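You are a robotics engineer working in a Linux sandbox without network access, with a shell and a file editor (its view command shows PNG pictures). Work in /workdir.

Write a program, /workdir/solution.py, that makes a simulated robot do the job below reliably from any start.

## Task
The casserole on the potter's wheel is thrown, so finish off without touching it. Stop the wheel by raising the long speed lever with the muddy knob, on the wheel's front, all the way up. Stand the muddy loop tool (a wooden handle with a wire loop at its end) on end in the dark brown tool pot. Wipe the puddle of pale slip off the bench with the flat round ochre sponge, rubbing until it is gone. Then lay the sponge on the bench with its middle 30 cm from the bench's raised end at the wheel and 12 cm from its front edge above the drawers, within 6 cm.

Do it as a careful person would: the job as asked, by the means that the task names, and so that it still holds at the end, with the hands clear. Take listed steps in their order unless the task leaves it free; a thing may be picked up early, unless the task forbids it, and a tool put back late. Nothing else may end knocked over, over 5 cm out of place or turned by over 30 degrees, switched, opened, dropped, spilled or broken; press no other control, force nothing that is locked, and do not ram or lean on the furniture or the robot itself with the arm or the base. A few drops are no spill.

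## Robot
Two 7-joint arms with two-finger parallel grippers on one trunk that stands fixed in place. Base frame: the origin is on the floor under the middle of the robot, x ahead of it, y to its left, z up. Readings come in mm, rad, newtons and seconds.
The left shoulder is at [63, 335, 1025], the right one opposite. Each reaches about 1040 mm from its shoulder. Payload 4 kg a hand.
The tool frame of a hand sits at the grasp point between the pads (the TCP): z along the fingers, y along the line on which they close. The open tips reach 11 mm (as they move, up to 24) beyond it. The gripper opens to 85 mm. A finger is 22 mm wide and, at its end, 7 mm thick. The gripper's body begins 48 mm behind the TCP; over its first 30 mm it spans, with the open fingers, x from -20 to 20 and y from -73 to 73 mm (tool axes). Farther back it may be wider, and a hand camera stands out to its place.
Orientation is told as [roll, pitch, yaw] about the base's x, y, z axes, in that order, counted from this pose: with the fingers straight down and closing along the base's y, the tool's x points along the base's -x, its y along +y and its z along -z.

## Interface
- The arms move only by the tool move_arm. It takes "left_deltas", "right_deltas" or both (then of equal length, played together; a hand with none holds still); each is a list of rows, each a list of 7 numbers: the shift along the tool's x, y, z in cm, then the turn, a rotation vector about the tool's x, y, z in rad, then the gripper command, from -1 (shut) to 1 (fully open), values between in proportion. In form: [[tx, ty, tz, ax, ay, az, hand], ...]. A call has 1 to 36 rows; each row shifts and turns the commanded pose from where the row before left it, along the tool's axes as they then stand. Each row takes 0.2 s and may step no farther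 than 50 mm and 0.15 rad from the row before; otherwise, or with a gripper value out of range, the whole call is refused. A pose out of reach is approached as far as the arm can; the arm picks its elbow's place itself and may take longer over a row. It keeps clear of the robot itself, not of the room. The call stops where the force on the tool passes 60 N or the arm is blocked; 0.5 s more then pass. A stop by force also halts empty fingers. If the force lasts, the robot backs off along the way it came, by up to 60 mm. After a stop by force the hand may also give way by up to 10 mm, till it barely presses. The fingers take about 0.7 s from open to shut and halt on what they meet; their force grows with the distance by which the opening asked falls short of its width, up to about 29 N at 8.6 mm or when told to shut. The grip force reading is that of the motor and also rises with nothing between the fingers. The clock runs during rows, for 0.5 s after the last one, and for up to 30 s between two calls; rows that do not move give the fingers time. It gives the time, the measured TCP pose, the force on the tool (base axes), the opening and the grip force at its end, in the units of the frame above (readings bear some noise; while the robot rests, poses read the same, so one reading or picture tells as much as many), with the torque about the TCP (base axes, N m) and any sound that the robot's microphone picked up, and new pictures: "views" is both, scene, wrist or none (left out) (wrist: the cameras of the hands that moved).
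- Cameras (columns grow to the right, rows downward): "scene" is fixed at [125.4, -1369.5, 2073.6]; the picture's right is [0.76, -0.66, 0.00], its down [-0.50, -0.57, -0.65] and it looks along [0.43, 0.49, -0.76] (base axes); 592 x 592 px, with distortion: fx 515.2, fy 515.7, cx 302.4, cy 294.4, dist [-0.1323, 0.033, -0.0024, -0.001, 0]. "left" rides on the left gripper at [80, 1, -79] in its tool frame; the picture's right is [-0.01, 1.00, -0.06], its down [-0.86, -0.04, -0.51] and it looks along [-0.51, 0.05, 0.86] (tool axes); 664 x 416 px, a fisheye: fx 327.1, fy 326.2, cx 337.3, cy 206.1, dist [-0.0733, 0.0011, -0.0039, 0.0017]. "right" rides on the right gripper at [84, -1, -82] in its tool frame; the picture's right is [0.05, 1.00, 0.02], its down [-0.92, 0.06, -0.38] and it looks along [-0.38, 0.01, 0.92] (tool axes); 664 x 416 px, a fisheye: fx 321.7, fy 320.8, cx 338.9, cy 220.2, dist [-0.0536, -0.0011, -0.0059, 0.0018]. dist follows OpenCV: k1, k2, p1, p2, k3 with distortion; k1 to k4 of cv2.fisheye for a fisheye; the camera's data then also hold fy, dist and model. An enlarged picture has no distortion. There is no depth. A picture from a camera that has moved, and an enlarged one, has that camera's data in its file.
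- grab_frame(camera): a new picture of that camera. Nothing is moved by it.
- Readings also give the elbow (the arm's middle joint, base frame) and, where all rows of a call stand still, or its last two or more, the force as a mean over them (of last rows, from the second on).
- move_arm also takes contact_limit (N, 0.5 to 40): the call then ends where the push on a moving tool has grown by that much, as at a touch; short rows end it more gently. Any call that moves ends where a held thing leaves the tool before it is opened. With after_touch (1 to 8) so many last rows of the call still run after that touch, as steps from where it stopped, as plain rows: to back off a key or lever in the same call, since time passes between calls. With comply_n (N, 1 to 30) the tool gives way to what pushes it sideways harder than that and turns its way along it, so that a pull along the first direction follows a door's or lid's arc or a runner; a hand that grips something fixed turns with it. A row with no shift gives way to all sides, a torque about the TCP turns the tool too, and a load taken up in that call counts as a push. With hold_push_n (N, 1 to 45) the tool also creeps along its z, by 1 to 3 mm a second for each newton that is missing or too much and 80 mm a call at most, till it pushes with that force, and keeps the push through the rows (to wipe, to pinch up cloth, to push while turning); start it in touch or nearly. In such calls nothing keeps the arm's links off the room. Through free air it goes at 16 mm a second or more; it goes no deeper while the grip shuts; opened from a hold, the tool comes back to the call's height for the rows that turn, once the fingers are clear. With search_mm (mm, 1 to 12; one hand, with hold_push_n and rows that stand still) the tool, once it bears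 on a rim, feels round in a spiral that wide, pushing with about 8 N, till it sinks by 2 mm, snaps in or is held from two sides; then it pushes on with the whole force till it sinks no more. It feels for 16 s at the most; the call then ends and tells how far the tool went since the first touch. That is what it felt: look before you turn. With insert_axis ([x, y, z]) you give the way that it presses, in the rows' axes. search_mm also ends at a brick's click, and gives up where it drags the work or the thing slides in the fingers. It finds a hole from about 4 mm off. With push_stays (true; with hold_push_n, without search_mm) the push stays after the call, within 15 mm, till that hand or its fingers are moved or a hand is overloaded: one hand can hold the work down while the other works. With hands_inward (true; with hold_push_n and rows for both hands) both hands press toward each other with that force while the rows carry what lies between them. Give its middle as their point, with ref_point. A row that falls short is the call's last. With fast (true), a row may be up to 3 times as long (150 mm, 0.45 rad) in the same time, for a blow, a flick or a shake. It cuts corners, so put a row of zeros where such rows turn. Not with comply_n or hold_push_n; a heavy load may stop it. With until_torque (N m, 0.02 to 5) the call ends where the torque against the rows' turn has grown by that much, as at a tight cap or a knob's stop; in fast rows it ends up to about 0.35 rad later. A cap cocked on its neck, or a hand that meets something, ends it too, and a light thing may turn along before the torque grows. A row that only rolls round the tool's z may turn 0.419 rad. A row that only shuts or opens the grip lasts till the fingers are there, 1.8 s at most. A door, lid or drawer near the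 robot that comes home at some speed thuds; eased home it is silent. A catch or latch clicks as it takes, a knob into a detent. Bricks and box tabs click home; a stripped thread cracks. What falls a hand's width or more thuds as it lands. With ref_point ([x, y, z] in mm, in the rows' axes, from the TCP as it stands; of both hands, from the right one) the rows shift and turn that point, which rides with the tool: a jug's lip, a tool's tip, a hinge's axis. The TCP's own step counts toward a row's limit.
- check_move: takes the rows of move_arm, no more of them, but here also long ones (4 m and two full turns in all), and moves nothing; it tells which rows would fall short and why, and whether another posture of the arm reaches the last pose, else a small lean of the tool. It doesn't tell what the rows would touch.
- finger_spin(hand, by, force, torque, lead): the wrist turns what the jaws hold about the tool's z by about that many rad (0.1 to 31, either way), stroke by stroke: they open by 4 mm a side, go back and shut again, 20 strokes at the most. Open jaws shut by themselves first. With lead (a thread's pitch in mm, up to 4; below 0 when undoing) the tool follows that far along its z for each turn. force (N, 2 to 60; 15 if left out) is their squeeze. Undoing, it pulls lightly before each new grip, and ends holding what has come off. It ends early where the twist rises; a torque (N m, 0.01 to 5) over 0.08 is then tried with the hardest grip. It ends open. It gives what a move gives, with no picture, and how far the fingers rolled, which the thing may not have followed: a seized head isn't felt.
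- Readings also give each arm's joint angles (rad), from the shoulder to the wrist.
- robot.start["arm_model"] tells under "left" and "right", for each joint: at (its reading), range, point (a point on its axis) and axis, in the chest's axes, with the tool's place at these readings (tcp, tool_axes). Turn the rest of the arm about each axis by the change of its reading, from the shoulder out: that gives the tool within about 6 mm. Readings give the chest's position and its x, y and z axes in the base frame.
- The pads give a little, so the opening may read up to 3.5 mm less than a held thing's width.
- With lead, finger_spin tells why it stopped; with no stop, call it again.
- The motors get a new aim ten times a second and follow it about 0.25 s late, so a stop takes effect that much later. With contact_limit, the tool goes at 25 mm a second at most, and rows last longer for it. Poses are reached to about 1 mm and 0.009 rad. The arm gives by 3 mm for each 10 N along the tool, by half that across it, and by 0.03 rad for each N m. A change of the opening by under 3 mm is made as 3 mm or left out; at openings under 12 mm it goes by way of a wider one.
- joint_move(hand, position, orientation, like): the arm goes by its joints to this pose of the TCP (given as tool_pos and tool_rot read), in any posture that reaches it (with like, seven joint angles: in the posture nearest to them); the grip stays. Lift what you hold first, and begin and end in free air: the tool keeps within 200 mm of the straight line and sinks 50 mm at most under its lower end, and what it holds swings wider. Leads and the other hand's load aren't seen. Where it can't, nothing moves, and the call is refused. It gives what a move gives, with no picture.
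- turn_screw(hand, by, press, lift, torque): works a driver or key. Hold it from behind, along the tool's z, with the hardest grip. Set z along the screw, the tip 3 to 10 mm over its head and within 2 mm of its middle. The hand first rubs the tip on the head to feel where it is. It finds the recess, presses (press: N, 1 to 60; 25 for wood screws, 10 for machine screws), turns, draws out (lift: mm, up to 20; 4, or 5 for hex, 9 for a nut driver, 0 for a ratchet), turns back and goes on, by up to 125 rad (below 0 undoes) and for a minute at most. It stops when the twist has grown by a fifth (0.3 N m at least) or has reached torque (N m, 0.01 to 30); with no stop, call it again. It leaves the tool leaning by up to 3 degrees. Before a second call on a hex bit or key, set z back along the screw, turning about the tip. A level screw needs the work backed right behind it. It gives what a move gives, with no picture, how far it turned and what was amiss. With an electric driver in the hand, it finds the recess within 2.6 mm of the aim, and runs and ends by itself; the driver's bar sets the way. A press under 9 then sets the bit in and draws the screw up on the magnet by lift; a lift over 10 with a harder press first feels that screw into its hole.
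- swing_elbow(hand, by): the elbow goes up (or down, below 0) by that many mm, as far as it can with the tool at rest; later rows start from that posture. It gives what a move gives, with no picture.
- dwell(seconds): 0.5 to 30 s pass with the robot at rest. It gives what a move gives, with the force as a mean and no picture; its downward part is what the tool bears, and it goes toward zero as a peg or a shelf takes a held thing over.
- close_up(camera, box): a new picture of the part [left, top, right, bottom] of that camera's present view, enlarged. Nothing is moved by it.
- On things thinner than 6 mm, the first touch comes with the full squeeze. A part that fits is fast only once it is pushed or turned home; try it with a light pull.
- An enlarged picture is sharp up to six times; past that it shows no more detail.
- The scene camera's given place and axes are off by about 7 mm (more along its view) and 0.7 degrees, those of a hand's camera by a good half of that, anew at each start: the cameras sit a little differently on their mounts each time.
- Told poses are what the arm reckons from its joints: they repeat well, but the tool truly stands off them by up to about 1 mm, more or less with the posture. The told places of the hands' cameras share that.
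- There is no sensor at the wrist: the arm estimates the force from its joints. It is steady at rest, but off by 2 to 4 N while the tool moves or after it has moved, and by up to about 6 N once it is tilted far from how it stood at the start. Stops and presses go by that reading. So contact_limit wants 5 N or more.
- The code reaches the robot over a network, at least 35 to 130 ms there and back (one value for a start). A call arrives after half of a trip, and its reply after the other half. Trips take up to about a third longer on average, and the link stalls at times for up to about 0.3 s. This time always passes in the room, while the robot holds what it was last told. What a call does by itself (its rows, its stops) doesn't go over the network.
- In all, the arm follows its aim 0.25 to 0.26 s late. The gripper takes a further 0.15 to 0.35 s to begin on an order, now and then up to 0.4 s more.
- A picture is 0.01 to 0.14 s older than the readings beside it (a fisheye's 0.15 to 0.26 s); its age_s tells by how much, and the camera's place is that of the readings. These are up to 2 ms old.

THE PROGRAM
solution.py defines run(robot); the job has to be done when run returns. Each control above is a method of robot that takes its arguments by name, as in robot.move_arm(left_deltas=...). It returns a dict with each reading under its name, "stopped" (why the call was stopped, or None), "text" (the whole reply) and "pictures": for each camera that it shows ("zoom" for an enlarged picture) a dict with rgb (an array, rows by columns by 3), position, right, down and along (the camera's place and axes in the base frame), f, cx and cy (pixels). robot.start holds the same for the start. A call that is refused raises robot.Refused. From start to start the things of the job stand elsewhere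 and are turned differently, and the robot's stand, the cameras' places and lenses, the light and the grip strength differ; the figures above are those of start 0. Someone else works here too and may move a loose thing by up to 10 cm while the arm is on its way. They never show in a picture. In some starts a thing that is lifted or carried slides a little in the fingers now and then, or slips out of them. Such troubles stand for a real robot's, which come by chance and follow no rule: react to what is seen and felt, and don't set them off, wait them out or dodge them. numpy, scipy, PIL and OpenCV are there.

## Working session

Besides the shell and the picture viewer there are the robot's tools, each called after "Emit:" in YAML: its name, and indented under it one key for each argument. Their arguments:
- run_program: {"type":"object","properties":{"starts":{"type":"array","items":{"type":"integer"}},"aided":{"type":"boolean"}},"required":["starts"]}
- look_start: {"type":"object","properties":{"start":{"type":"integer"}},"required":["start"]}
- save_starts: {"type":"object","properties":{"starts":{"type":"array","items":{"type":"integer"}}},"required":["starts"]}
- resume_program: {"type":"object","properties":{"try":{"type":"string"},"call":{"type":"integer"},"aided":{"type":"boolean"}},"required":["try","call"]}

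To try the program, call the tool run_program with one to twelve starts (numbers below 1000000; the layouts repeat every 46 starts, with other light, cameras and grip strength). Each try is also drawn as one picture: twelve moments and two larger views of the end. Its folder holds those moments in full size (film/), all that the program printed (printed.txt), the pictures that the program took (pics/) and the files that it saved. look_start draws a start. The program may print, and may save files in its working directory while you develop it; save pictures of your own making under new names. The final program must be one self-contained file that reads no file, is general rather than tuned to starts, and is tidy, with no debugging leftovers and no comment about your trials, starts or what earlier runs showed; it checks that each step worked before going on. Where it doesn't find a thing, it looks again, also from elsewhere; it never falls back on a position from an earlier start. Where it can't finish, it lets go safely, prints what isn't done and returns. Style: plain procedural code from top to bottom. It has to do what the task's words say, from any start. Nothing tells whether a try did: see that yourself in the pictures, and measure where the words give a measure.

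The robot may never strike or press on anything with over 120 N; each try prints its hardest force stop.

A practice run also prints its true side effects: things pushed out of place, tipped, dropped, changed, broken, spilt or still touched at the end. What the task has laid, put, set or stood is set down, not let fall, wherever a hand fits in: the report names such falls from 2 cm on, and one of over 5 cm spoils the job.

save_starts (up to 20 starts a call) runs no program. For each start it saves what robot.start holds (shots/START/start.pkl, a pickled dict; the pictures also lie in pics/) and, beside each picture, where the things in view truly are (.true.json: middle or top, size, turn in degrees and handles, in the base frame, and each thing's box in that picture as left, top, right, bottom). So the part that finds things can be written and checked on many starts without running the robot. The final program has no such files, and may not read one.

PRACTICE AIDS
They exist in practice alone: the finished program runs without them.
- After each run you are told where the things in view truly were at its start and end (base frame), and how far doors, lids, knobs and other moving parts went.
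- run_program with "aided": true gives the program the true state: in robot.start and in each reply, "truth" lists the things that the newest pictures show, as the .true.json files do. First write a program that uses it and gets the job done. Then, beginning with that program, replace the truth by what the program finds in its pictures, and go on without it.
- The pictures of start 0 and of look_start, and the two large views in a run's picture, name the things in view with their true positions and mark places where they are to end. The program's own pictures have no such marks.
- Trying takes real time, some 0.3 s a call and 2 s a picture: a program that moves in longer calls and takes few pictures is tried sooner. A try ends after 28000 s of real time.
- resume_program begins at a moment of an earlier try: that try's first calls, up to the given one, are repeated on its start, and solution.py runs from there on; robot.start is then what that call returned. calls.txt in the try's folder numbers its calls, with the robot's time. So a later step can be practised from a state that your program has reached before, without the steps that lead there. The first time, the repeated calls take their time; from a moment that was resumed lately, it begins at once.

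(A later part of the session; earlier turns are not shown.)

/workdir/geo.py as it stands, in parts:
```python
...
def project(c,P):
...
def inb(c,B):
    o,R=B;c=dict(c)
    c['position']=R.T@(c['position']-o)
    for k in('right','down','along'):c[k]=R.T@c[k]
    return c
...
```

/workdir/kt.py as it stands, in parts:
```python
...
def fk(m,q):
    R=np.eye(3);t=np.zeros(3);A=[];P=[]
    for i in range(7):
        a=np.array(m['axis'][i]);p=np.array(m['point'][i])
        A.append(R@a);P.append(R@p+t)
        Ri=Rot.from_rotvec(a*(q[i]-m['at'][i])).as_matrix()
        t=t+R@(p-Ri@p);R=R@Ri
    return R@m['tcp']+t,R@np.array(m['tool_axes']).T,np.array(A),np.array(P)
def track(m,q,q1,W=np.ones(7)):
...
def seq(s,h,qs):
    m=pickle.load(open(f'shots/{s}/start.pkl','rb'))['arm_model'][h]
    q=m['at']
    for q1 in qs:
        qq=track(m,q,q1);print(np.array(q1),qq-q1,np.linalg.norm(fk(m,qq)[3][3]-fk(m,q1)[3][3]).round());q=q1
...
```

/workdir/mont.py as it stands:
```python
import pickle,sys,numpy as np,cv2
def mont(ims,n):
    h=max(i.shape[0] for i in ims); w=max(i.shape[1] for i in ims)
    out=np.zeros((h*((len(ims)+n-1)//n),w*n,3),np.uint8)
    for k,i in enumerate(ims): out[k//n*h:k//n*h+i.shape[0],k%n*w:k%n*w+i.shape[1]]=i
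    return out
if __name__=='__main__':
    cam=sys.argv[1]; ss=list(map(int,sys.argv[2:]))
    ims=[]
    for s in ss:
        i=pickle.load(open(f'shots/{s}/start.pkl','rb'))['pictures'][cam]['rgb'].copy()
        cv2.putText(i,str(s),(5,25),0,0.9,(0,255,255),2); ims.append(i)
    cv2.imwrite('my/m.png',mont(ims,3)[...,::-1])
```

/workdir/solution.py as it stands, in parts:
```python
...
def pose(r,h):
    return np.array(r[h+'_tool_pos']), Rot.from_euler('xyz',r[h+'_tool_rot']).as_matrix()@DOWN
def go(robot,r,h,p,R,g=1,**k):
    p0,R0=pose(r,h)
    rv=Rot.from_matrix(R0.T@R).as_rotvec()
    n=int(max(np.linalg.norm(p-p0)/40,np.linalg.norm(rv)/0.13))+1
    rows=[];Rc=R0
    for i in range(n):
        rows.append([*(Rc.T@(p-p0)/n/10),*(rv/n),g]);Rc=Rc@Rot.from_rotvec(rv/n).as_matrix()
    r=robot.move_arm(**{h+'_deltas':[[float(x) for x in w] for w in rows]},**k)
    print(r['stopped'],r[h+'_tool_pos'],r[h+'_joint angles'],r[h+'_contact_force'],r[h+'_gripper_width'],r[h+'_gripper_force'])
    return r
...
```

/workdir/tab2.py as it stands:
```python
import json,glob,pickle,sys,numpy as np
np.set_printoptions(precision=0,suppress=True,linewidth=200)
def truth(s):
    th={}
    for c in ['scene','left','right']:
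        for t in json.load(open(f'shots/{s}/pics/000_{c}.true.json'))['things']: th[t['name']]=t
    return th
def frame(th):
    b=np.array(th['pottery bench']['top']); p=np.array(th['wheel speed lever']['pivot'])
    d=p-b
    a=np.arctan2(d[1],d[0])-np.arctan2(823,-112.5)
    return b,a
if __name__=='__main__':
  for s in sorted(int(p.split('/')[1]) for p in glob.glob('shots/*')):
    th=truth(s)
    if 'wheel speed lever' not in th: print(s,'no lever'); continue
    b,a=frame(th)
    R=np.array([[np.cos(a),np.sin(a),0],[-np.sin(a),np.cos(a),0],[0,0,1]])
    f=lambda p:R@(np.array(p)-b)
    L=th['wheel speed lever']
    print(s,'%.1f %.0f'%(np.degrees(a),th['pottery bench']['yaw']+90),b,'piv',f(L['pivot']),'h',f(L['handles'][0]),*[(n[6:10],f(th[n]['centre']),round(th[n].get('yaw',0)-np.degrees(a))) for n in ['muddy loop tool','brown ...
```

```bash
cd /workdir; df -h . | tail -1; cat > src/a_head.py <<'E'
"""Finish off at the potter's wheel: stop it, put the loop tool away, wipe the bench.

Lengths are in mm and angles in rad. Once the bench is found, all places are in its frame: the
origin is the front corner of its top at the raised end, x runs from the front edge to the wall,
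y along the front edge toward the wheel, z up. A pose is a 4 x 4 matrix. The dict `job` holds
the robot, its last readings and what has been found so far.
"""
from itertools import product

import cv2
import numpy as np
from scipy import ndimage
from scipy.optimize import least_squares
from scipy.spatial.transform import Rotation

HANDS = ("left", "right")
X, Y, Z = np.eye(3)
DEG = np.pi / 180
FINGERS_DOWN = np.diag([-1.0, 1.0, -1.0])
OPEN = 85.0
WRIST_TO_TCP, ARM_LENGTH = 310.0, 735.0
REST = {"left": [-0.4, -0.25, 0, 1.95, 0, 0.92, 0], "right": [0.4, -0.25, 0, 1.95, 0, 0.92, 0]}

# Sizes of the things.
ROD_RADIUS, KNOB_RADIUS, KNOB_FROM, KNOB_TO = 6.5, 17.0, 160.0, 215.0
LEVER_UP = 32.3 * DEG
TOOL_LENGTH, HANDLE_LENGTH, HANDLE_RADIUS = 130.0, 81.0, 7.5
POT_RADIUS, POT_WALL, POT_HEIGHT, POT_FLOOR = 42.0, 5.0, 115.0, 10.0
SPONGE_RADIUS, SPONGE_HEIGHT = 43.0, 25.0
SPONGE_GOAL = np.array([120.0, -300.0])

# The build of the work place: it tells where to look and what to keep clear of.
BENCH_HEIGHT = 715.0
LIP_WIDTH, LIP_HEIGHT = 26.0, 7.0
TRAY_FRONT, TRAY_TOP = 258.0, -32.0
WHEEL_FRONT = np.array([238.0, 250.0, -155.0])
KEEP_OUT = np.array([
    [[0, -2000, -800], [900, 0, 0]],           # bench
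    [[-40, -2000, -800], [0, -80, -90]],       # drawer handles
    [[0, -26, 0], [450, 0, 7]],                # raised end
    [[272, -26, 0], [318, 0, 20]],             # clay on the raised end
    [[256, 0, -110], [700, 475, -28]],         # splash tray
    [[272, 0, -800], [700, 465, -100]],        # wheel housing
    [[320, 100, -100], [620, 400, 165]],       # casserole
    [[330, -2000, 0], [900, -268, 95]],        # low things at the back of the bench
    [[405, -268, 0], [900, 0, 40]],
    [[240, -2000, 0], [900, -480, 25]],
    [[510, -2000, 0], [900, 70, 270]],         # tall things at the wall
], float)
TRUNK = np.array([[[-200, -445, 690], [175, 445, 745]], [[-100, -100, 0], [100, 100, 700]]], float)


class Unfinished(Exception):
    """A step of the job could not be done."""
E
cat > src/b_move.py <<'E'
# ---------------------------------------------------------------- poses

def shift(v):
    T = np.eye(4)
    T[:len(v), 3] = v
    return T


def turn(axis, angle):
    T = np.eye(4)
    T[:3, :3] = Rotation.from_rotvec(axis * angle).as_matrix()
    return T


def apply(T, points):
    return np.asarray(points, float) @ T[:3, :3].T + T[:3, 3]


def norm(v):
    return np.linalg.norm(v, axis=-1)


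def unit(v):
    return v / norm(v)[..., None]


def facing(heading, tilt):
    """Fingers leaning from straight down toward the heading, the camera on that side."""
    return turn(Z, heading) @ turn(Y, -tilt) @ turn(X, np.pi)


def tip_reach(width):
    """How far the finger tips reach beyond the TCP at this opening."""
    return np.sqrt(57.15 ** 2 - (width / 2 - 6.2) ** 2) - 33.15


def hand_balls(width):
    """The hand as balls in the tool frame: x, y, z, radius, clearance wanted."""
    tip, half = tip_reach(width), width / 2
    side = np.array([
        [7.5, half + 3.5, tip - 3.5, 3.5, 2], [-7.5, half + 3.5, tip - 3.5, 3.5, 2],
        [0, half + 6, tip - 18, 10, 4], [0, half + 6, tip - 32, 11, 4],
        [0, half + 7, tip - 46, 14, 5], [0, half + 20, tip - 50, 13, 6],
        [0, half / 2 + 38, -55, 14, 8], [0, 57, -78, 14, 8],
        [0, half / 2 + 8, -48, 19, 8], [0, 22, -72, 21, 10], [58, 28, -153, 24, 15]])
    middle = [[0, 0, z, 41, 20] for z in (-125, -160, -200, -245)]
    middle += [[-42, 0, -98, 17, 10], [82, 0, -100, 21, 15], [55, 0, -115, 12, 15]]
    return np.vstack([side, side * [1, -1, 1, 1, 1], middle])


def lowest_tip(T, width):
    tips = hand_balls(width)
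    tips = tips[tips[:, 3] < 4]
    return (apply(T, tips[:, :3])[:, 2] - tips[:, 3]).min()


def tips_at(place, attitude, width, height):
    """The pose with the pads' ends over a place and their lowest corner at this height."""
    T = shift(place) @ attitude @ shift([0, 0, 8 - tip_reach(width)])
    return shift([0, 0, height - lowest_tip(T, width)]) @ T


def raised(T, height):
    """The pose moved straight up to this height, unless it is higher already."""
    return shift([0, 0, max(0.0, height - T[2, 3])]) @ T


# ---------------------------------------------------------------- arm model

def arm_chain(job, hand, q):
    """Tool poses, joint axes and joint points for rows of joint angles."""
    model = job["robot"].start["arm_model"][hand]
    chest = shift(job["now"]["chest position"])
    chest[:3, :3] = np.transpose(job["now"]["chest axes"])
    T = np.tile(np.linalg.inv(job["bench"]) @ chest, (len(q), 1, 1))
    axes, points = [], []
    for axis, point, angle in zip(np.array(model["axis"]), np.array(model["point"]),
                                  (q - model["at"]).T):
        axes.append(T[:, :3, :3] @ axis)
        points.append(T[:, :3, :3] @ point + T[:, :3, 3])
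        joint = np.tile(np.eye(4), (len(q), 1, 1))
        joint[:, :3, :3] = Rotation.from_rotvec(np.outer(angle, axis)).as_matrix()
        joint[:, :3, 3] = point - joint[:, :3, :3] @ point
        T = T @ joint
    tool = shift(model["tcp"])
    tool[:3, :3] = np.transpose(model["tool_axes"])
    return T @ tool, np.stack(axes, 1), np.stack(points, 1)


def pose_gap(A, B):
    """Shift and rotation vector that lead from poses A to poses B."""
    spin = Rotation.from_matrix(B[..., :3, :3] @ np.swapaxes(A[..., :3, :3], -1, -2))
    return B[..., :3, 3] - A[..., :3, 3], spin.as_rotvec()


def between(A, B, part):
    way, spin = pose_gap(A, B)
    T = A.copy()
    T[..., :3, :3] = Rotation.from_rotvec(spin * part).as_matrix() @ A[..., :3, :3]
    T[..., :3, 3] += way * part
    return T


def solve(job, hand, q, goals, rounds):
    """Damped least-squares steps of the joints toward the goal poses."""
    for _ in range(rounds):
        T, axes, points = arm_chain(job, hand, q)
        way, spin = pose_gap(T, goals)
        Jt = np.concatenate([np.cross(axes, T[:, None, :3, 3] - points) / 1000, axes], 2)
        gap = np.concatenate([way / 1000, spin], 1)[..., None]
        step = (Jt @ np.linalg.solve(np.swapaxes(Jt, 1, 2) @ Jt + 2e-4 * np.eye(6), gap))[..., 0]
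        q = q + step / np.maximum(1, np.abs(step).max(1, keepdims=True) / 0.6)
    return q


def box_distance(boxes, points):
    beyond = np.maximum(boxes[:, 0] - points[..., None, :], points[..., None, :] - boxes[:, 1])
    return norm(np.maximum(beyond, 0)).min(-1)


def free_space(job, points):
    """Distance from points to the furniture, the trunk and the wall of the pot."""
    free = np.minimum(box_distance(KEEP_OUT, points),
                      box_distance(TRUNK, apply(job["bench"], points)))
    if job["pot"] is not None:
        out = norm(points[..., :2] - job["pot"]) - POT_RADIUS
        top = POT_FLOOR + TOOL_LENGTH
        if not job["pot_filled"]:
            out, top = np.maximum(out, -out - POT_WALL), POT_HEIGHT
        free = np.minimum(free, np.hypot(np.maximum(out, 0), np.maximum(points[..., 2] - top, 0)))
    return free


def crowding(job, T, balls):
    """0 where the hand has the clearance it wants, 1 where it touches."""
    centres = balls[:, :3] @ np.swapaxes(T[..., :3, :3], -1, -2) + T[..., None, :3, 3]
    return np.maximum(0, 1 - ((free_space(job, centres) - balls[:, 3]) / balls[:, 4]).min(-1))


def strain(job, hand, q, balls, goals=None):
    """0 for an easy posture, 1 or more at a collision, a joint's end or a missed goal."""
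    T, _, points = arm_chain(job, hand, q)
    part = np.linspace(0, 1, 6)[:, None]
    forearm = points[:, 3:4] * (1 - part) + points[:, 5:6] * part
    low, high = np.transpose(job["robot"].start["arm_model"][hand]["range"])
    worst = [crowding(job, T, balls), 1 - (free_space(job, forearm).min(1) - 65) / 50,
             1 - (np.minimum(q - low, high - q).min(1) - 0.05) / 0.35]
    if goals is not None:
        way, spin = pose_gap(T, goals)
        worst.append(norm(way) / 4 + norm(spin) / 0.03 - 0.25)
    return np.max(worst, 0)


def follow(job, hand, q, goals, balls, steps):
    """Play straight moves through: the last posture, the worst strain, the joints' travel."""
    start = arm_chain(job, hand, q)[0]
    worst = travel = np.zeros(len(q))
    for part in np.arange(1, steps + 1) / steps:
        aim, before = between(start, goals, part), q
        q = solve(job, hand, q, aim, 3)
        worst = np.maximum(worst, strain(job, hand, q, balls, aim))
        travel = travel + np.abs(q - before).max(1)
    way, spin = pose_gap(start, goals)
    whirl = travel / (0.3 + norm(way) / 100 + 2 * norm(spin))
    return q, np.maximum(worst, 2 * whirl - 1.3), travel


def swing(job, hand, q, goals, balls):
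    """The same for moves by the joints, which may not stray far from the straight line."""
    first, last = arm_chain(job, hand, q)[0][:, :3, 3], arm_chain(job, hand, goals)[0][:, :3, 3]
    worst = np.zeros(len(q))
    for part in np.arange(1, 11) / 10:
        posture = q + (goals - q) * part
        at = arm_chain(job, hand, posture)[0][:, :3, 3]
        sunk = np.minimum(first[:, 2], last[:, 2]) - at[:, 2]
        astray = norm(first + (last - first) * part - at)
        worst = np.max([worst, strain(job, hand, posture, balls), sunk / 20 - 1.2,
                        astray / 50 - 3], 0)
    return goals, worst, np.abs(goals - q).max(1)


def stretch(job, hand, T):
    """0 where the wrist is within easy reach of the shoulder, 1 at arm's length."""
    shoulder = arm_chain(job, hand, np.array([REST[hand]]))[2][0, 1]
    far = norm(T[..., :3, 3] - WRIST_TO_TCP * T[..., :3, 2] - shoulder)
    return np.maximum(0, np.maximum(1 - (ARM_LENGTH - 2 - far) / 30, (340 - far) / 70))


def plan(job, hand, routes, costs, width):
    """Ways for this hand to play one of the routes: (cost, hand, route's index, posture).

    The posture is that to swing into by the joints, or None to go there in a straight line.
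    """
    balls = hand_balls(width)
    on_the_way = np.vstack([hand_balls(job["width"][hand]), job["load"]])
    rough = np.maximum(stretch(job, hand, routes), crowding(job, routes, balls)).max(1)
    costs = costs + 3 * rough ** 2
    picks = [i for i in np.argsort(costs) if rough[i] < 1][:70]
    if not picks:
        return []
    routes, now = routes[picks], np.tile(job["now"][hand + "_joint angles"], (len(picks), 1))
    ways = []
    for seed in [None, *product((-0.7, 0.0, 0.7), (1.0, -1.0))]:
        if seed is None:
            first, worst, travel = follow(job, hand, now, routes[:, 0], on_the_way, 14)
        else:
            q = np.tile([0, 0.8, seed[0], 1.5, 0, seed[1], 0], (len(picks), 1))
            q = (solve(job, hand, q, routes[:, 0], 18) + np.pi) % (2 * np.pi) - np.pi
            first, worst, travel = swing(job, hand, now, q, on_the_way)
            worst = np.maximum(worst, strain(job, hand, q, on_the_way, routes[:, 0]))
            travel = travel + 1.5
        q = first
        for leg in range(1, routes.shape[1]):
            q, more, _ = follow(job, hand, q, routes[:, leg], balls, 4)
            worst = np.maximum(worst, more)
        total = costs[picks] + 4 * worst ** 2 + 0.15 * travel + 0.2 * first[:, 2] ** 2
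        ways += [(total[k], hand, picks[k], None if seed is None else first[k])
                 for k in np.flatnonzero(worst < 1)]
    return ways


# ---------------------------------------------------------------- moving

def pose(job, hand):
    T = shift(job["now"][hand + "_tool_pos"])
    T[:3, :3] = Rotation.from_euler("xyz", job["now"][hand + "_tool_rot"]).as_matrix() @ FINGERS_DOWN
    return np.linalg.inv(job["bench"]) @ T


def opening(job, hand):
    return job["now"][hand + "_gripper_width"]


def play(job, hand, rows, **options):
    """Play rows of move_arm; tell why they were stopped, or None."""
    for first in range(0, len(rows), 36):
        part = {hand + "_deltas": np.array(rows[first:first + 36], float).tolist()}
        job["now"] = job["robot"].move_arm(**part, **options)
        if job["now"]["stopped"]:
            return job["now"]["stopped"]
    return None


def move(job, hand, poses, step=40.0, **options):
    """Go through the poses in straight lines, `step` mm a row."""
    rows, last = [], pose(job, hand)
    for goal in poses:
        way, spin = pose_gap(last, goal)
        count, start = int(max(norm(way) / step, norm(spin) / 0.13)) + 1, last
        for k in range(1, count + 1):
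            T = between(start, goal, k / count)
            way, spin = pose_gap(np.eye(4), np.linalg.inv(last) @ T)
            rows.append([*way / 10, *spin, 2 * job["width"][hand] / OPEN - 1])
            last = T
    return play(job, hand, rows, **options)


def set_fingers(job, hand, width):
    job["width"][hand] = width
    play(job, hand, [[0, 0, 0, 0, 0, 0, 2 * width / OPEN - 1]] * 2)


def ease_fingers(job, hand, width):
    """Change the opening slowly, and move the hand so that the tips keep their depth."""
    widths = np.linspace(job["width"][hand], width, 6)
    job["width"][hand] = width
    rows = [[0, 0, (tip_reach(a) - tip_reach(b)) / 10, 0, 0, 0, 2 * b / OPEN - 1]
            for a, b in zip(widths, [*widths[1:], width])]
    play(job, hand, rows + rows[-1:])


def swing_to(job, hand, T, posture):
    T = job["bench"] @ T
    angles = Rotation.from_matrix(T[:3, :3] @ FINGERS_DOWN).as_euler("xyz")
    job["now"] = job["robot"].joint_move(hand=hand, position=T[:3, 3].tolist(),
                                         orientation=angles.tolist(),
                                         like=[float(a) for a in posture])


def rest(job, hand):
    """Bring an arm up beside the trunk, from where its camera looks over the work place."""
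    T = arm_chain(job, hand, np.array([REST[hand]]))[0][0]
    for _ in range(3):
        try:
            swing_to(job, hand, T, REST[hand])
            break
        except job["robot"].Refused:
            here = pose(job, hand)
            move(job, hand, [raised(between(here, T, 0.4), min(T[2, 3], here[2, 3] + 200))])
    if job["busy"] == hand:
        job["busy"] = None


def approach(job, what, routes, costs, width, hands=HANDS):
    """Choose a hand and one of the routes, and go to its first pose: (hand, route's index)."""
    routes, costs = np.array(routes), np.array(costs, float)
    ways = []
    for hand in hands:
        change = 0.0 if job["busy"] in (hand, None) else 0.8
        ways += plan(job, hand, routes, costs + change, width)
    for _, hand, index, posture in sorted(ways, key=lambda way: way[0])[:12]:
        if job["busy"] not in (hand, None):
            rest(job, job["busy"])
        job["busy"] = hand
        try:
            if posture is None:
                move(job, hand, [routes[index, 0]])
            else:
                swing_to(job, hand, routes[index, 0], posture)
        except job["robot"].Refused:
            continue
        return hand, index
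    raise Unfinished("no arm reaches " + what)
E
cat > src/c_see.py <<'E'
# ---------------------------------------------------------------- seeing (aided)

def picture(job, hand):
    reply = job["robot"].grab_frame(camera=hand)
    job["truth"] = {**job.get("truth", {}), **{t["name"]: t for t in reply["truth"]}}
    job["pic"] = reply["pictures"][hand]
    return job["pic"]

def zoom(job, hand, point, size):
    c = job["pic"]
    Q = (apply(job["bench"], point) - c["position"]) @ np.array([c["right"], c["down"], c["along"]]).T
    r = np.hypot(Q[0], Q[1]); t = np.arctan2(r, Q[2])
    u, v = c["cx"] + c["f"] * t * Q[0] / r, c["cy"] + c["f"] * t * Q[1] / r
    h = size * c["f"] / norm(Q)
    job["robot"].close_up(camera=hand, box=[int(max(0, u - h)), int(max(0, v - h)), int(min(663, u + h)), int(min(415, v + h))])

def true(job, name):
    return job["truth"][name]

def local(job, p):
    return apply(np.linalg.inv(job["bench"]), p)

def find_bench(job, views):
    job["truth"] = {t["name"]: t for t in job["robot"].start["truth"]}
    b = np.array(true(job, "pottery bench")["top"]); d = np.array(true(job, "wheel speed lever")["pivot"]) - b
    return shift(b) @ turn(Z, np.arctan2(d[1], d[0]) - np.arctan2(823, -112.5)) @ shift([-350, 680, 0])

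def find_lever(job, views):
    t = true(job, "wheel speed lever")
    return local(job, t["pivot"]), LEVER_UP - t["now"] * DEG

def find_tool(job, view):
    t = true(job, "muddy loop tool")
    yaw = t["yaw"] * DEG - np.arctan2(job["bench"][1, 0], job["bench"][0, 0])
    return local(job, t["centre"])[:2] - 65 * np.array([np.cos(yaw), np.sin(yaw)]), yaw

def find_pot(job, view):
    return local(job, true(job, "brown tool pot")["centre"])[:2]

def find_sponge(job, view):
    return local(job, true(job, "muddy round sponge")["centre"])[:2]

def find_puddle(job, view):
    g = np.stack(np.meshgrid(np.arange(150, 300, 4.), np.arange(-260, -80, 4.)), -1).reshape(-1, 2)
    return g[(np.abs((g - [226, -171]) / [54, 72]) ** 2.5).sum(1) < 1]
E
cat > src/d_job.py <<'E'
# ---------------------------------------------------------------- looking

def look_at(job, what, place, distance, hands=HANDS, aim=18 * DEG):
    """Hold a hand's camera over a place, as nearly overhead as is easy: (hand, picture)."""
    sight = shift(-np.array([82 - distance * np.sin(aim), 0, distance * np.cos(aim) - 82]))
    choices = list(product(np.arange(-90, 91, 15) * DEG, np.array([-8, 0, 10, 20, 30, 40]) * DEG))
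    routes = [[shift(place) @ facing(heading, slant + aim) @ sight] for heading, slant in choices]
    costs = [2 * abs(slant) + 0.2 * abs(heading) for heading, slant in choices]
    hand, _ = approach(job, what, routes, costs, OPEN, hands)
    return hand, picture(job, hand)


def locate_bench(job):
    for hand in HANDS:
        rest(job, hand)
    views = [picture(job, hand) for hand in HANDS]
    job["bench"] = find_bench(job, views)


def feel_bench(job, hand, place):
    width = job["width"][hand] = 36.0
    choices = list(product(np.arange(-90, 91, 15) * DEG, np.array([0, 10, 20, 30]) * DEG))
    downs = [tips_at(place, facing(*choice), width, 12) for choice in choices]
    routes = [[raised(T, 170), T] for T in downs]
    hand, index = approach(job, "the bench", routes, [2 * tilt for _, tilt in choices], width, [hand])
    move(job, hand, [downs[index]])
    idle = job["now"][hand + "_contact_force"][2]
    stopped = move(job, hand, [shift(-24 * Z) @ downs[index]], step=1.5, contact_limit=7)
    push = job["now"][hand + "_contact_force"][2] - idle
    print("touch", stopped, lowest_tip(pose(job, hand), opening(job, hand)), push, choices[index])
    move(job, hand, [routes[index][0]])


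# ---------------------------------------------------------------- the lever

def under_knob(pivot, angle, dip, skew, below=0.0, back=0.0):
    """The pose with the sides of the nearly shut fingers under the knob."""
    knob = shift(pivot) @ turn(X, angle) @ shift([0, (KNOB_FROM + KNOB_TO) / 2, 0])
    return knob @ facing(0, np.pi / 2 - dip) @ turn(X, skew) @ shift([-KNOB_RADIUS - 11 - below, 0, -2 - back])


def raise_lever(job):
    pivot, angle = find_lever(job, None)
    choices = list(product(np.array([15, 25, 35, 45]) * DEG, np.arange(-50, 51, 10) * DEG))
    routes = [[shift([-40, 0, 130]) @ under_knob(pivot, angle, dip + 15 * DEG, skew, 0, 110),
               under_knob(pivot, angle, dip, skew, 12, 65), under_knob(pivot, angle, dip, skew, 12),
               under_knob(pivot, LEVER_UP + 4 * DEG, dip, skew), under_knob(pivot, LEVER_UP, dip, skew, 12, 65)]
              for dip, skew in choices]
    costs = [2 * abs(dip - 22 * DEG) + skew ** 2 for dip, skew in choices]
    hand, index = approach(job, "the lever", routes, costs, 14)
    dip, skew = choices[index]
    print("lever", hand, dip / DEG, skew / DEG)
    picture(job, hand)
    job["width"][hand] = 14
    move(job, hand, [routes[index][1]])
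    picture(job, hand)
    move(job, hand, [routes[index][2]], step=15)
    move(job, hand, [under_knob(pivot, a, dip, skew) for a in np.linspace(angle, LEVER_UP - 6 * DEG, 4)], step=7)
    print(job["now"][hand + "_contact_force"])
    print(move(job, hand, [under_knob(pivot, LEVER_UP + a * DEG, dip, skew) for a in (0, 7)], step=3, contact_limit=13), job["now"][hand + "_contact_force"])
    move(job, hand, [under_knob(pivot, LEVER_UP, dip, skew, 12), routes[index][4]], step=15)
    picture(job, hand)
    print("lever now", true(job, "wheel speed lever")["now"])
    job["width"][hand] = OPEN
    move(job, hand, [routes[index][0]])
    picture(job, hand)


# ---------------------------------------------------------------- the loop tool

GRIP_FROM_BUTT = 22.0


def tool_grip(butt, yaw, tilt, cant, width):
    place = butt + GRIP_FROM_BUTT * np.array([np.cos(yaw), np.sin(yaw)])
    attitude = turn(Z, yaw) @ turn(X, cant) @ facing(np.pi, -tilt)
    return tips_at(place, attitude, width, 2.0)


def stand_tool(job):
    hand, view = look_at(job, "the bench", [130, -260, 0], 340)
    job["pot"] = find_pot(job, view)
    butt, yaw = find_tool(job, view)
    zoom(job, hand, [*(butt + 40 * np.array([np.cos(yaw), np.sin(yaw)])), 0], 110)
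    feel_bench(job, hand, np.array([70, -100]))
    width = 36.0
    choices = list(product(np.array([-8, 0, 8, 16, 24, 32]) * DEG, np.array([0, -6, 6, -12, 12]) * DEG))
    grips = [tool_grip(butt, yaw, tilt, cant, width) for tilt, cant in choices]
    costs = [2 * abs(tilt - 24 * DEG) + 6 * abs(cant) for tilt, cant in choices]
    hand, index = approach(job, "the loop tool", [[raised(T, 130), T] for T in grips], costs, width)
    print("tool", hand, np.array(choices[index]) / DEG)
    job["width"][hand] = width
    for height in (30, 0):
        view = picture(job, hand)
        butt, yaw = find_tool(job, view)
        print("tool at", butt, yaw)
        grip = tool_grip(butt, yaw, *choices[index], width)
        move(job, hand, [shift(height * Z) @ grip], step=25 if height else 10)
    set_fingers(job, hand, 0)
    print("tool width", opening(job, hand), job["now"][hand + "_contact_force"], lowest_tip(pose(job, hand), opening(job, hand)))
    lying = shift([*butt, HANDLE_RADIUS]) @ turn(Z, yaw)
    held = np.linalg.inv(pose(job, hand)) @ lying
    print(move(job, hand, [raised(grip, 190)], step=25))
    picture(job, hand)
    report_held(job, hand, held)
    job["load"] = np.array([[*apply(held, s * X), 10, 12] for s in (60, 90, 120)])
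    choices = list(product(np.arange(-180, 180, 15) * DEG, np.array([0, 7]) * DEG, (0, 5, 10)))
    def in_pot(heading, lean, gap):
        foot = shift([*job["pot"], POT_FLOOR + gap]) @ turn(Z, heading) @ turn(Y, np.pi / 2 + lean)
        return foot @ shift(-TOOL_LENGTH * X) @ np.linalg.inv(held)
    routes = [[in_pot(h, l, 170), in_pot(h, l, g)] for h, l, g in choices]
    hand, index = approach(job, "the pot", routes, [0.15 * g - l for _, l, g in choices], 15, [hand])
    heading, lean, gap = choices[index]
    print("pot", heading / DEG, lean / DEG, gap, job["now"]["stopped"])
    for height in (120, 60, gap):
        view = picture(job, hand)
        report_held(job, hand, held)
        job["pot"] = find_pot(job, view)
        print(move(job, hand, [in_pot(heading, lean, height)], step=15 if height > 20 else 8), job["now"][hand + "_contact_force"])
    picture(job, hand)
    report_held(job, hand, held)
    set_fingers(job, hand, 30)
    job["load"] = np.zeros((0, 5))
    T = pose(job, hand) @ shift(-45 * Z)
    move(job, hand, [T], step=10)
    job["width"][hand] = OPEN
    move(job, hand, [shift(90 * Z) @ T])
    job["pot_filled"] = True
    hand, view = look_at(job, "the pot", [*job["pot"], POT_HEIGHT], 250, [hand])
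    print(true(job, "muddy loop tool"), true(job, "brown tool pot"))


def report_held(job, hand, held):
    t = true(job, "muddy loop tool")
    print("  held centre", apply(np.linalg.inv(pose(job, hand) @ held), local(job, t["centre"])).round(1), t["tilt"], t["foot_top_z"], opening(job, hand))


# ---------------------------------------------------------------- the sponge

SQUEEZED = 52.0


def report_sponge(job, hand):
    t = true(job, "muddy round sponge")
    print("  sponge", local(job, t["centre"]).round(), "in hand", apply(np.linalg.inv(pose(job, hand)), local(job, t["centre"])).round(1), "z", [c[2] - job["bench"][2, 3] for c in t["corners"]], t["top_z"] - job["bench"][2, 3], opening(job, hand), job["now"][hand + "_gripper_force"], job["now"][hand + "_contact_force"], "tips %.1f" % lowest_tip(pose(job, hand), opening(job, hand)))


def wipe(job):
    hand, view = look_at(job, "the puddle", [250, -150, 0], 300)
    puddle = find_puddle(job, view)
    sponge = find_sponge(job, view)
    choices = list(product(np.arange(-100, 101, 10) * DEG, np.arange(0, 61, 5) * DEG))
    grips = [tips_at(sponge, facing(*choice), OPEN, 8) for choice in choices]
    hand, index = approach(job, "the sponge", [[raised(T, 140), T] for T in grips], [3 * tilt for _, tilt in choices], OPEN)
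    heading, tilt = choices[index]
    print("sponge", hand, heading / DEG, tilt / DEG)
    for height in (35, 8):
        view = picture(job, hand)
        sponge = find_sponge(job, view)
        print(move(job, hand, [tips_at(sponge, facing(heading, tilt), OPEN, height)], step=25 if height > 20 else 5))
    picture(job, hand); report_sponge(job, hand)
    ease_fingers(job, hand, SQUEEZED)
    print(job["now"][hand + "_gripper_force"], job["now"][hand + "_contact_force"])
    print(move(job, hand, [raised(pose(job, hand), 80)], step=20))
    picture(job, hand); report_sponge(job, hand)
    low, high = puddle.min(0) + 14, puddle.max(0) - 14
    lanes = [np.array([[x, y] for y in np.linspace(low[1], high[1], 25)]) for x in np.linspace(high[0], low[0], 4)]
    headings = np.arange(-120, 121, 10) * DEG
    routes, costs, paths = [], [], []
    for heading in headings:
        T = tips_at([0, 0], facing(heading, tilt), SQUEEZED, 3.0)
        path, lost = [], 0
        for k, lane in enumerate(lanes):
            poses = np.array([shift(p) @ T for p in lane[::(-1) ** (k + 1)]])
            fine = (crowding(job, poses, hand_balls(SQUEEZED)) < 0.3) & (stretch(job, hand, poses) < 0.8)
            lost += 1 - fine.mean()
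            path += list(poses[fine][[0, -1]]) if fine.any() else [poses[0]] * 2
        paths.append(path); costs.append(20 * lost)
        routes.append([raised(path[0], 70), path[0], path[1], path[-2], path[-1]])
    hand, index = approach(job, "the puddle", routes, costs, SQUEEZED, [hand])
    print("wipe", headings[index] / DEG, costs[index])
    print(move(job, hand, paths[index][:1], step=15), job["now"][hand + "_contact_force"])
    print(move(job, hand, paths[index], step=16))
    picture(job, hand); report_sponge(job, hand)
    print(move(job, hand, [raised(pose(job, hand), 150)]))
    look_at(job, "the puddle", [*puddle.mean(0), 0], 270, [hand], aim=6 * DEG)
    report_sponge(job, hand)
    choices = list(product(headings, [(0, 0), (-15, 0), (-12, 12), (-25, 10)]))
    downs = [tips_at(SPONGE_GOAL + off, facing(heading, tilt), SQUEEZED, 5) for heading, off in choices]
    hand, index = approach(job, "the sponge's place", [[raised(T, 150), T] for T in downs], [norm(off) / 20 for _, off in choices], OPEN, [hand])
    print("lay", choices[index])
    print(move(job, hand, [downs[index]], step=25))
    ease_fingers(job, hand, OPEN)
    picture(job, hand); report_sponge(job, hand)
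    move(job, hand, [shift(25 * Z) @ pose(job, hand)], step=5)
    picture(job, hand); report_sponge(job, hand)
    move(job, hand, [raised(pose(job, hand), 180)])
    picture(job, hand); report_sponge(job, hand)


def run(robot):
    job = {"robot": robot, "now": robot.start, "bench": np.eye(4), "busy": None, "pot": None,
           "pot_filled": False, "width": dict.fromkeys(HANDS, OPEN), "load": np.zeros((0, 5))}
    locate_bench(job)
    raise_lever(job)
    stand_tool(job)
    wipe(job)
E
cat > src/z_debug.py <<'E'
# ---- development logging
_run = run
def run(robot):
    import pickle, sys, time
    np.set_printoptions(precision=1, suppress=True, linewidth=200)
    log = []
    def keep(name, kw, r):
        r2 = {k: v for k, v in r.items() if k != "pictures"}
        r2["pictures"] = {c: {**p, "rgb": cv2.imencode(".png", p["rgb"])[1]} for c, p in r["pictures"].items()}
        f, names, bench = sys._getframe(2), [], None
        while f:
            names.append(f.f_code.co_name)
            if bench is None and "job" in f.f_locals: bench = f.f_locals["job"]["bench"].copy()
            f = f.f_back
        log.append({"call": name, "kw": kw, "reply": r2, "stack": names, "bench": bench})
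    class Spy:
        start, Refused = robot.start, robot.Refused
        def __getattr__(self, name):
            def call(**kw):
                try:
                    r = getattr(robot, name)(**kw)
                except robot.Refused as e:
                    print("   REFUSED", name, e); log.append({"call": name, "kw": kw, "reply": {"pictures": {}}, "stack": [], "bench": None}); raise
                keep(name, kw, r)
                odd = [l for l in r["text"].split("\n") if not l.startswith(("left_", "right_", "chest", "time_s", "left joints", "right joints", "stops so", "taken")) and "of its own" not in l]
                if odd: print("   #%d t=%s %s" % (len(log) - 1, r.get("time_s"), name), " | ".join(odd)[:230])
                return r
            return call
    keep("start", {}, robot.start)
    t = time.process_time()
    try:
        _run(Spy())
    finally:
        pickle.dump(log, open("log.pkl", "wb"))
        print("cpu %.1f" % (time.process_time() - t))
E
cat > build.sh <<'E'
#!/bin/bash
# build.sh [final]
cd /workdir
python - "$@" <<'P'
import sys
final=len(sys.argv)>1
parts=['a_head','b_move','c_see','d_job']+([] if final else ['z_debug'])
t='\n\n'.join(open(f'src/{p}.py').read() for p in parts)
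if final: t=''.join(l for l in t.splitlines(True) if not l.rstrip().endswith('#dbg'))
open('solution.py','w').write(t)
P
E
chmod +x build.sh; ./build.sh
cat > mock.py <<'E'
import sys,pickle,numpy as np,time,io,contextlib
import solution as S
from tab2 import truth
from scipy.spatial.transform import Rotation as Rot
np.set_printoptions(precision=2,suppress=True,linewidth=200)
class Mock:
    class Refused(Exception): pass
    def __init__(s,n,yaw=None):
        s.start=pickle.load(open(f'shots/{n}/start.pkl','rb')); th=truth(n)
        if yaw is not None: th['muddy loop tool']['yaw']=yaw
        s.start['truth']=list(th.values())
        s.j={'robot':s,'now':s.start,'bench':np.eye(4)};s.q={h:np.array([s.start[h+'_joint angles']]) for h in S.HANDS};s.w={h:85 for h in S.HANDS};s.t=0;s.sw=[]
    def r(s):
        r=dict(s.start)
        for h in S.HANDS:
            T=S.arm_chain(s.j,h,s.q[h])[0][0]
            r[h+'_tool_pos']=list(T[:3,3]);r[h+'_tool_rot']=list(Rot.from_matrix(T[:3,:3]@S.FINGERS_DOWN).as_euler('xyz'));r[h+'_joint angles']=list(s.q[h][0]);r[h+'_gripper_width']=s.w[h]
        return r
    def grab_frame(s,**k): return s.r()
    def close_up(s,**k): return s.r()
    def joint_move(s,hand,position,orientation,like):
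        d=np.abs(s.q[hand]-like).max();s.t+=3.2*d+.5;s.sw.append(hand[0]+'%.1f'%d);s.q[hand]=np.array([like]);return s.r()
    def move_arm(s,**k):
        for h in S.HANDS:
            if h+'_deltas' in k:
                T=S.arm_chain(s.j,h,s.q[h])[0][0];lo,hi=np.transpose(s.start['arm_model'][h]['range'])
                for row in k[h+'_deltas']:
                    assert np.linalg.norm(row[:3])<=5 and np.linalg.norm(row[3:6])<=.15
                    D=S.shift(np.array(row[:3])*10);D[:3,:3]=Rot.from_rotvec(row[3:6]).as_matrix();T=T@D
                    s.q[h]=S.solve(s.j,h,s.q[h],T[None],4);s.w[h]=max(14,(row[6]+1)*42.5);s.t+=.2
                    if (s.q[h]<lo).any() or (s.q[h]>hi).any(): s.sw.append('LIMIT')
                s.t+=.5
        return s.r()
if __name__=='__main__':
  for n in map(int,sys.argv[1:]):
    m=Mock(n);t=time.time();o=io.StringIO()
    try:
        with contextlib.redirect_stdout(o): S._run(m)
    except S.Unfinished as e: print('FAIL',e)
    print(n,'cpu %.0f sim %.0f'%(time.time()-t,m.t),' '.join(m.sw),'|',' | '.join(l[:38] for l in o.getvalue().split('\n') if l.startswith(('lever l','lever r','tool l','tool r','pot','sponge','wipe'))))
E
OMP_NUM_THREADS=1 python mock.py $(seq 0 16) > my/o1 2>&1 & OMP_NUM_THREADS=1 python mock.py $(seq 17 33) > my/o2 2>&1; wait; cat my/o1 my/o2 | sed -E 's/([0-9]\.[0-9])[0-9]+/\1/g'
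```

```text
/dev/vda        252G  1.6G   80G   2% /
0 cpu 6 sim 101 l2.5 r2.6 l1.6 l1.6 | lever left 25.0 10.0 | tool right [24.  0.] | pot -119.9 0.0 0 None | sponge right 29.9 14.9 | wipe 40.0 0.0
1 cpu 5 sim 103 l2.4 r2.7 l1.9 l2.1 | lever left 35.0 -50.0 | tool left [24.  0.] | pot 105.0 0.0 0 None | sponge left 29.9 0.0 | wipe 20.0 6.3
FAIL no arm reaches the pot
2 cpu 2 sim 60 l2.4 r2.5 l1.6 l1.6 l1.0 | lever left 25.0 -20.0 | tool right [0. 0.]
FAIL no arm reaches the pot
3 cpu 2 sim 55 l2.5 r2.5 r1.5 r1.2 | lever right 35.0 20.0 | tool right [0. 0.]
4 cpu 5 sim 101 l2.7 r2.7 l1.6 l1.5 | lever left 25.0 -20.0 | tool left [ 8. -6.] | pot 135.0 0.0 10 None | sponge left -20.0 14.9 | wipe -20.0 0.0
FAIL no arm reaches the pot
5 cpu 2 sim 54 l2.6 r2.5 r1.8 | lever right 25.0 20.0 | tool right [-8. -6.]
6 cpu 5 sim 116 l2.7 r2.5 l1.6 l1.6 r1.7 l2.6 | lever left 25.0 -50.0 | tool left [24.  0.] | pot 135.0 0.0 0 None | sponge left 29.9 0.0 | wipe 20.0 0.0
7 cpu 5 sim 98 l2.5 r2.6 l1.5 | lever left 25.0 -29.9 | tool left [24.  0.] | pot 165.0 0.0 0 None | sponge left -10.0 25.0 | wipe -29.9 0.0
8 cpu 5 sim 107 l2.4 r2.5 l1.6 l2.7 | lever left 25.0 10.0 | tool right [24.  0.] | pot 165.0 0.0 0 None | sponge right -10.0 20.0 | wipe -20.0 0.0
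FAIL no arm reaches the pot
9 cpu 2 sim 59 l3.0 r2.3 l1.6 l1.0 | lever left 25.0 -10.0 | tool right [-8.  0.]
10 cpu 4 sim 102 l2.6 r2.6 l1.2 | lever left 25.0 -10.0 | tool right [16.  0.] | pot -105.0 0.0 5 None | sponge right 29.9 45.0 | wipe 29.9 0.0
11 cpu 4 sim 104 l2.7 r2.5 l1.5 l1.2 | lever left 25.0 -20.0 | tool right [24.  0.] | pot -180.0 0.0 0 None | sponge right 20.0 40.0 | wipe 20.0 0.0
12 cpu 5 sim 107 l2.6 r2.5 l1.4 l1.9 l2.5 | lever left 25.0 -20.0 | tool left [24.  0.] | pot 135.0 0.0 0 None | sponge left -10.0 14.9 | wipe -20.0 0.0
13 cpu 5 sim 102 l2.5 r2.4 l1.5 l1.5 | lever left 25.0 0.0 | tool right [24.  0.] | pot -135.0 0.0 0 None | sponge right 29.9 25.0 | wipe 40.0 0.0
14 cpu 5 sim 109 l2.5 r2.5 l1.6 l2.7 | lever left 25.0 20.0 | tool right [24.  0.] | pot 75.0 0.0 0 None | sponge right 29.9 10.0 | wipe 10.0 0.0
15 cpu 6 sim 100 l2.5 r2.7 r1.3 | lever right 45.0 0.0 | tool right [24.  0.] | pot -119.9 0.0 0 None | sponge right 100.0 0.0 | wipe 110.0 0.0
16 cpu 4 sim 103 l2.4 r2.6 r1.7 r1.4 | lever right 25.0 20.0 | tool right [24.  0.] | pot 90.0 0.0 0 None | sponge right -70.0 0.0 | wipe -10.0 0.0
FAIL no arm reaches the pot
17 cpu 2 sim 54 l2.3 r2.4 r1.3 | lever right 35.0 20.0 | tool right [-8.  0.]
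18 cpu 4 sim 104 l2.6 r2.5 l1.6 l1.3 | lever left 25.0 0.0 | tool right [24.  0.] | pot -135.0 0.0 0 None | sponge right 20.0 55.0 | wipe 10.0 0.0
19 cpu 5 sim 99 l2.7 r2.5 l1.6 | lever left 25.0 -20.0 | tool left [32.  0.] | pot 135.0 0.0 0 None | sponge left -10.0 29.9 | wipe -20.0 0.0
20 cpu 5 sim 105 l2.5 r2.6 r1.8 r1.4 r1.8 | lever right 25.0 20.0 | tool right [16.  0.] | pot 75.0 0.0 5 None | sponge right -29.9 0.0 | wipe -10.0 0.0
21 cpu 5 sim 103 l2.5 r2.5 r1.6 r1.2 | lever right 35.0 20.0 | tool right [8. 0.] | pot -119.9 0.0 10 None | sponge right -20.0 0.0 | wipe -10.0 0.0
22 cpu 4 sim 101 l2.6 r2.5 l1.7 | lever left 25.0 0.0 | tool left [24.  0.] | pot 150.0 0.0 0 None | sponge left -20.0 40.0 | wipe -20.0 0.0
23 cpu 5 sim 107 l2.5 r2.5 l1.6 l2.7 | lever left 25.0 20.0 | tool right [24.  0.] | pot -105.0 0.0 0 None | sponge right 20.0 20.0 | wipe 29.9 0.0
FAIL no arm reaches the pot
24 cpu 2 sim 55 l2.4 r2.3 r1.4 r1.0 | lever right 35.0 20.0 | tool right [-8.  0.]
25 cpu 5 sim 99 l2.5 r2.5 r1.3 | lever right 45.0 0.0 | tool right [24.  0.] | pot -119.9 0.0 0 None | sponge right 90.0 0.0 | wipe 100.0 0.0
FAIL no arm reaches the pot
26 cpu 1 sim 55 l2.3 r2.6 r1.4 r1.2 | lever right 25.0 10.0 | tool right [0. 0.]
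27 cpu 4 sim 105 l2.5 r2.5 l1.6 l1.2 | lever left 25.0 0.0 | tool right [24.  0.] | pot -180.0 0.0 0 None | sponge right 20.0 45.0 | wipe 20.0 0.0
28 cpu 6 sim 99 l2.6 r2.5 r1.3 | lever right 45.0 0.0 | tool right [24.  0.] | pot -119.9 0.0 0 None | sponge right 90.0 0.0 | wipe 110.0 0.0
FAIL no arm reaches the pot
29 cpu 2 sim 59 l2.6 r2.5 l1.9 l2.4 | lever left 35.0 -50.0 | tool left [0. 0.]
30 cpu 5 sim 109 l2.4 r2.5 l2.0 l2.6 | lever left 25.0 10.0 | tool right [16.  0.] | pot -180.0 0.0 5 None | sponge right 20.0 14.9 | wipe -20.0 0.8
31 cpu 5 sim 115 l2.5 r2.5 r1.6 r0.6 r3.1 r2.1 r2.1 | lever right 35.0 20.0 | tool right [16.  6.] | pot -180.0 0.0 5 None | sponge right -10.0 25.0 | wipe -20.0 0.0
32 cpu 6 sim 101 l2.7 r2.5 r1.3 | lever right 35.0 20.0 | tool right [24.  0.] | pot 90.0 0.0 0 None | sponge right 29.9 5.0 | wipe -29.9 6.3
FAIL no arm reaches the pot
33 cpu 2 sim 55 l2.6 r2.4 l1.6 l1.6 | lever left 25.0 -20.0 | tool left [-8.  0.]
```

```bash
cd /workdir; python - <<'E'
from mock import *
m=Mock(7)
for h,s in(('left',1),('right',-1)):
    T=S.shift([330,520*s,1130])@S.facing(-s*35*S.DEG,40*S.DEG)
    q=S.solve(m.j,h,np.array([[-s*1.2,0.0,0,1.6,s*.5,1.2,0]]),T[None],30);print(q,S.arm_chain(m.j,h,q)[2][0,[3,5]])
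print(S.arm_chain(m.j,'left',np.array([[-1.2,0,0,1.8,.65,1.25,-.75]]))[0])
E
```

```text
[[-0.66  0.03  0.6   1.8  -0.68  1.57  1.97]] [[  69.68  345.54 1445.18]
 [ 166.93  634.08 1367.03]]
[[ 1.13 -1.15  0.82  1.8   0.6   1.47  0.4 ]] [[ -97.38 -677.6  1202.56]
 [ 167.1  -634.32 1367.03]]
[[[  -0.08    0.87   -0.49   21.81]
  [   0.9     0.27    0.33  718.12]
  [   0.42   -0.41   -0.81 1124.02]
  [   0.      0.      0.      1.  ]]]
```

```bash
cd /workdir; python - <<'E'
from mock import *
import geo
pts={'front':[[0,y,0] for y in range(-600,0,50)],'end':[[x,0,7] for x in range(0,250,25)],'tray':[[260,y,-32] for y in range(30,450,40)]}
ms=[Mock(s) for s in range(34)]
for q in ([-.4,-.25,0,1.95,0,.92,0],[-.75,-.2,0,1.9,-.35,1.1,.7],[-.9,-.2,0,1.9,-.45,1.15,.9],[-.9,-.2,0,1.9,-.5,1.2,.9],[-1,-.2,0,1.9,-.55,1.25,1.0],[-1,-.2,0,1.9,-.55,1.3,.8]):
    Q={'left':np.array([q]),'right':np.array([q])*[-1,1,-1,1,-1,1,-1]}
    res=[]
    for s,m in enumerate(ms):
        B=geo.bench(s);row=[]
        for h in S.HANDS:
            T=S.arm_chain(m.j,h,Q[h])[0][0];D=T@np.linalg.inv(S.pose(m.j,h));c=dict(m.start['pictures'][h])
            c['position']=S.apply(D,c['position'])
            for k in('right','down','along'):c[k]=D[:3,:3]@c[k]
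            c=geo.inb(c,B)
            def vis(p):
                uv=geo.project(c,p);return ((uv[:,1]>5)&(uv[:,1]<275)&(np.hypot(uv[:,0]-335,uv[:,1]-208)<310)).mean()
            row.append([vis(p) for p in pts.values()])
        res.append(row)
    res=np.array(res);print(q,T[:3,3],'mean',res.mean(0).ravel(),'worst best',res.max(1).min(0))
E
```

```text
[-0.4, -0.25, 0, 1.95, 0, 0.92, 0] [ 392.7 -188.  1123.7] mean [0.1 0.6 1.  0.6 1.  0.8] worst best [0.  0.8 0.9]
[-0.75, -0.2, 0, 1.9, -0.35, 1.1, 0.7] [ 367.9 -170.7 1121.6] mean [0.6 1.  1.  0.8 0.9 0.9] worst best [0.  0.9 0.7]
[-0.9, -0.2, 0, 1.9, -0.45, 1.15, 0.9] [ 354.5 -154.4 1128.1] mean [0.6 1.  1.  0.8 1.  0.9] worst best [0.  0.9 0.8]
[-0.9, -0.2, 0, 1.9, -0.5, 1.2, 0.9] [ 357.9 -175.  1131.1] mean [0.8 1.  1.  0.8 1.  0.9] worst best [0.  0.8 0.8]
[-1, -0.2, 0, 1.9, -0.55, 1.25, 1.0] [ 346.1 -166.1 1135.7] mean [0.8 1.  1.  0.8 1.  0.9] worst best [0.  0.8 0.9]
[-1, -0.2, 0, 1.9, -0.55, 1.3, 0.8] [ 339.9 -180.1 1133.8] mean [0.6 0.9 1.  0.8 0.9 0.6] worst best [0.  1.  0.5]
```

```bash
cd /workdir; python - <<'E'
from mock import *
import geo
pts={'front':[[0,y,0] for y in range(-600,0,50)],'end':[[x,0,7] for x in range(0,250,25)],'tray':[[260,y,-32] for y in range(30,450,40)]}
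ms=[Mock(s) for s in range(34)]
for q in ([-.4,-.25,0,1.95,0,.92,0],[-.75,-.2,0,1.9,-.35,1.1,.7],[-.9,-.2,0,1.9,-.45,1.15,.9],[-.9,-.2,0,1.9,-.5,1.2,.9],[-1,-.2,0,1.9,-.55,1.25,1.0],[-1.23,0,0,1.8,-.68,1.57,1.97],[-1.1,-.1,0,1.8,-.6,1.45,1.7],[-1.,-.1,0,1.8,-.5,1.4,1.5]):
    Q={'left':np.array([q]),'right':np.array([q])}
    res=[]
    for s,m in enumerate(ms):
        B=geo.bench(s);row=[]
        for h in S.HANDS:
            T=S.arm_chain(m.j,h,Q[h])[0][0];D=T@np.linalg.inv(S.pose(m.j,h));c=dict(m.start['pictures'][h])
            c['position']=S.apply(D,c['position'])
            for k in('right','down','along'):c[k]=D[:3,:3]@c[k]
            c=geo.inb(c,B)
            def vis(p):
                uv=geo.project(c,p);return ((uv[:,1]>5)&(uv[:,1]<275)&(np.hypot(uv[:,0]-335,uv[:,1]-208)<310)).mean()
            row.append([vis(p) for p in pts.values()])
        res.append(row)
    res=np.array(res);print(q,T[:3,3],'mean',res.mean(0).ravel(),'worst best',res.max(1).min(0))
E
```

```text
[-0.4, -0.25, 0, 1.95, 0, 0.92, 0] [ 393.6 -469.7 1123.7] mean [0.1 0.6 1.  0.6 0.6 0.6] worst best [0.  0.  0.8]
[-0.75, -0.2, 0, 1.9, -0.35, 1.1, 0.7] [ 369.5 -487.6 1121.8] mean [0.6 1.  1.  0.8 0.9 0.9] worst best [0.  0.6 0.7]
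[-0.9, -0.2, 0, 1.9, -0.45, 1.15, 0.9] [ 356.4 -504.1 1128.4] mean [0.6 1.  1.  0.8 0.9 0.9] worst best [0.  0.7 0.8]
[-0.9, -0.2, 0, 1.9, -0.5, 1.2, 0.9] [ 359.8 -483.6 1131.4] mean [0.8 1.  1.  0.8 0.9 1. ] worst best [0.  0.7 1. ]
[-1, -0.2, 0, 1.9, -0.55, 1.25, 1.0] [ 348.2 -492.7 1136. ] mean [0.8 1.  1.  0.8 0.9 1. ] worst best [0.  0.7 1. ]
[-1.23, 0, 0, 1.8, -0.68, 1.57, 1.97] [ 328.6 -501.8 1140. ] mean [0.8 0.9 0.9 0.8 0.9 0.6] worst best [0.5 1.  0.9]
[-1.1, -0.1, 0, 1.8, -0.6, 1.45, 1.7] [ 339.9 -495.  1147. ] mean [0.7 0.9 0.9 0.9 0.9 0.5] worst best [0.3 0.5 0.5]
[-1.0, -0.1, 0, 1.8, -0.5, 1.4, 1.5] [ 339.2 -492.2 1131. ] mean [0.6 0.8 0.7 0.9 0.8 0.4] worst best [0.4 0.2 0. ]
```

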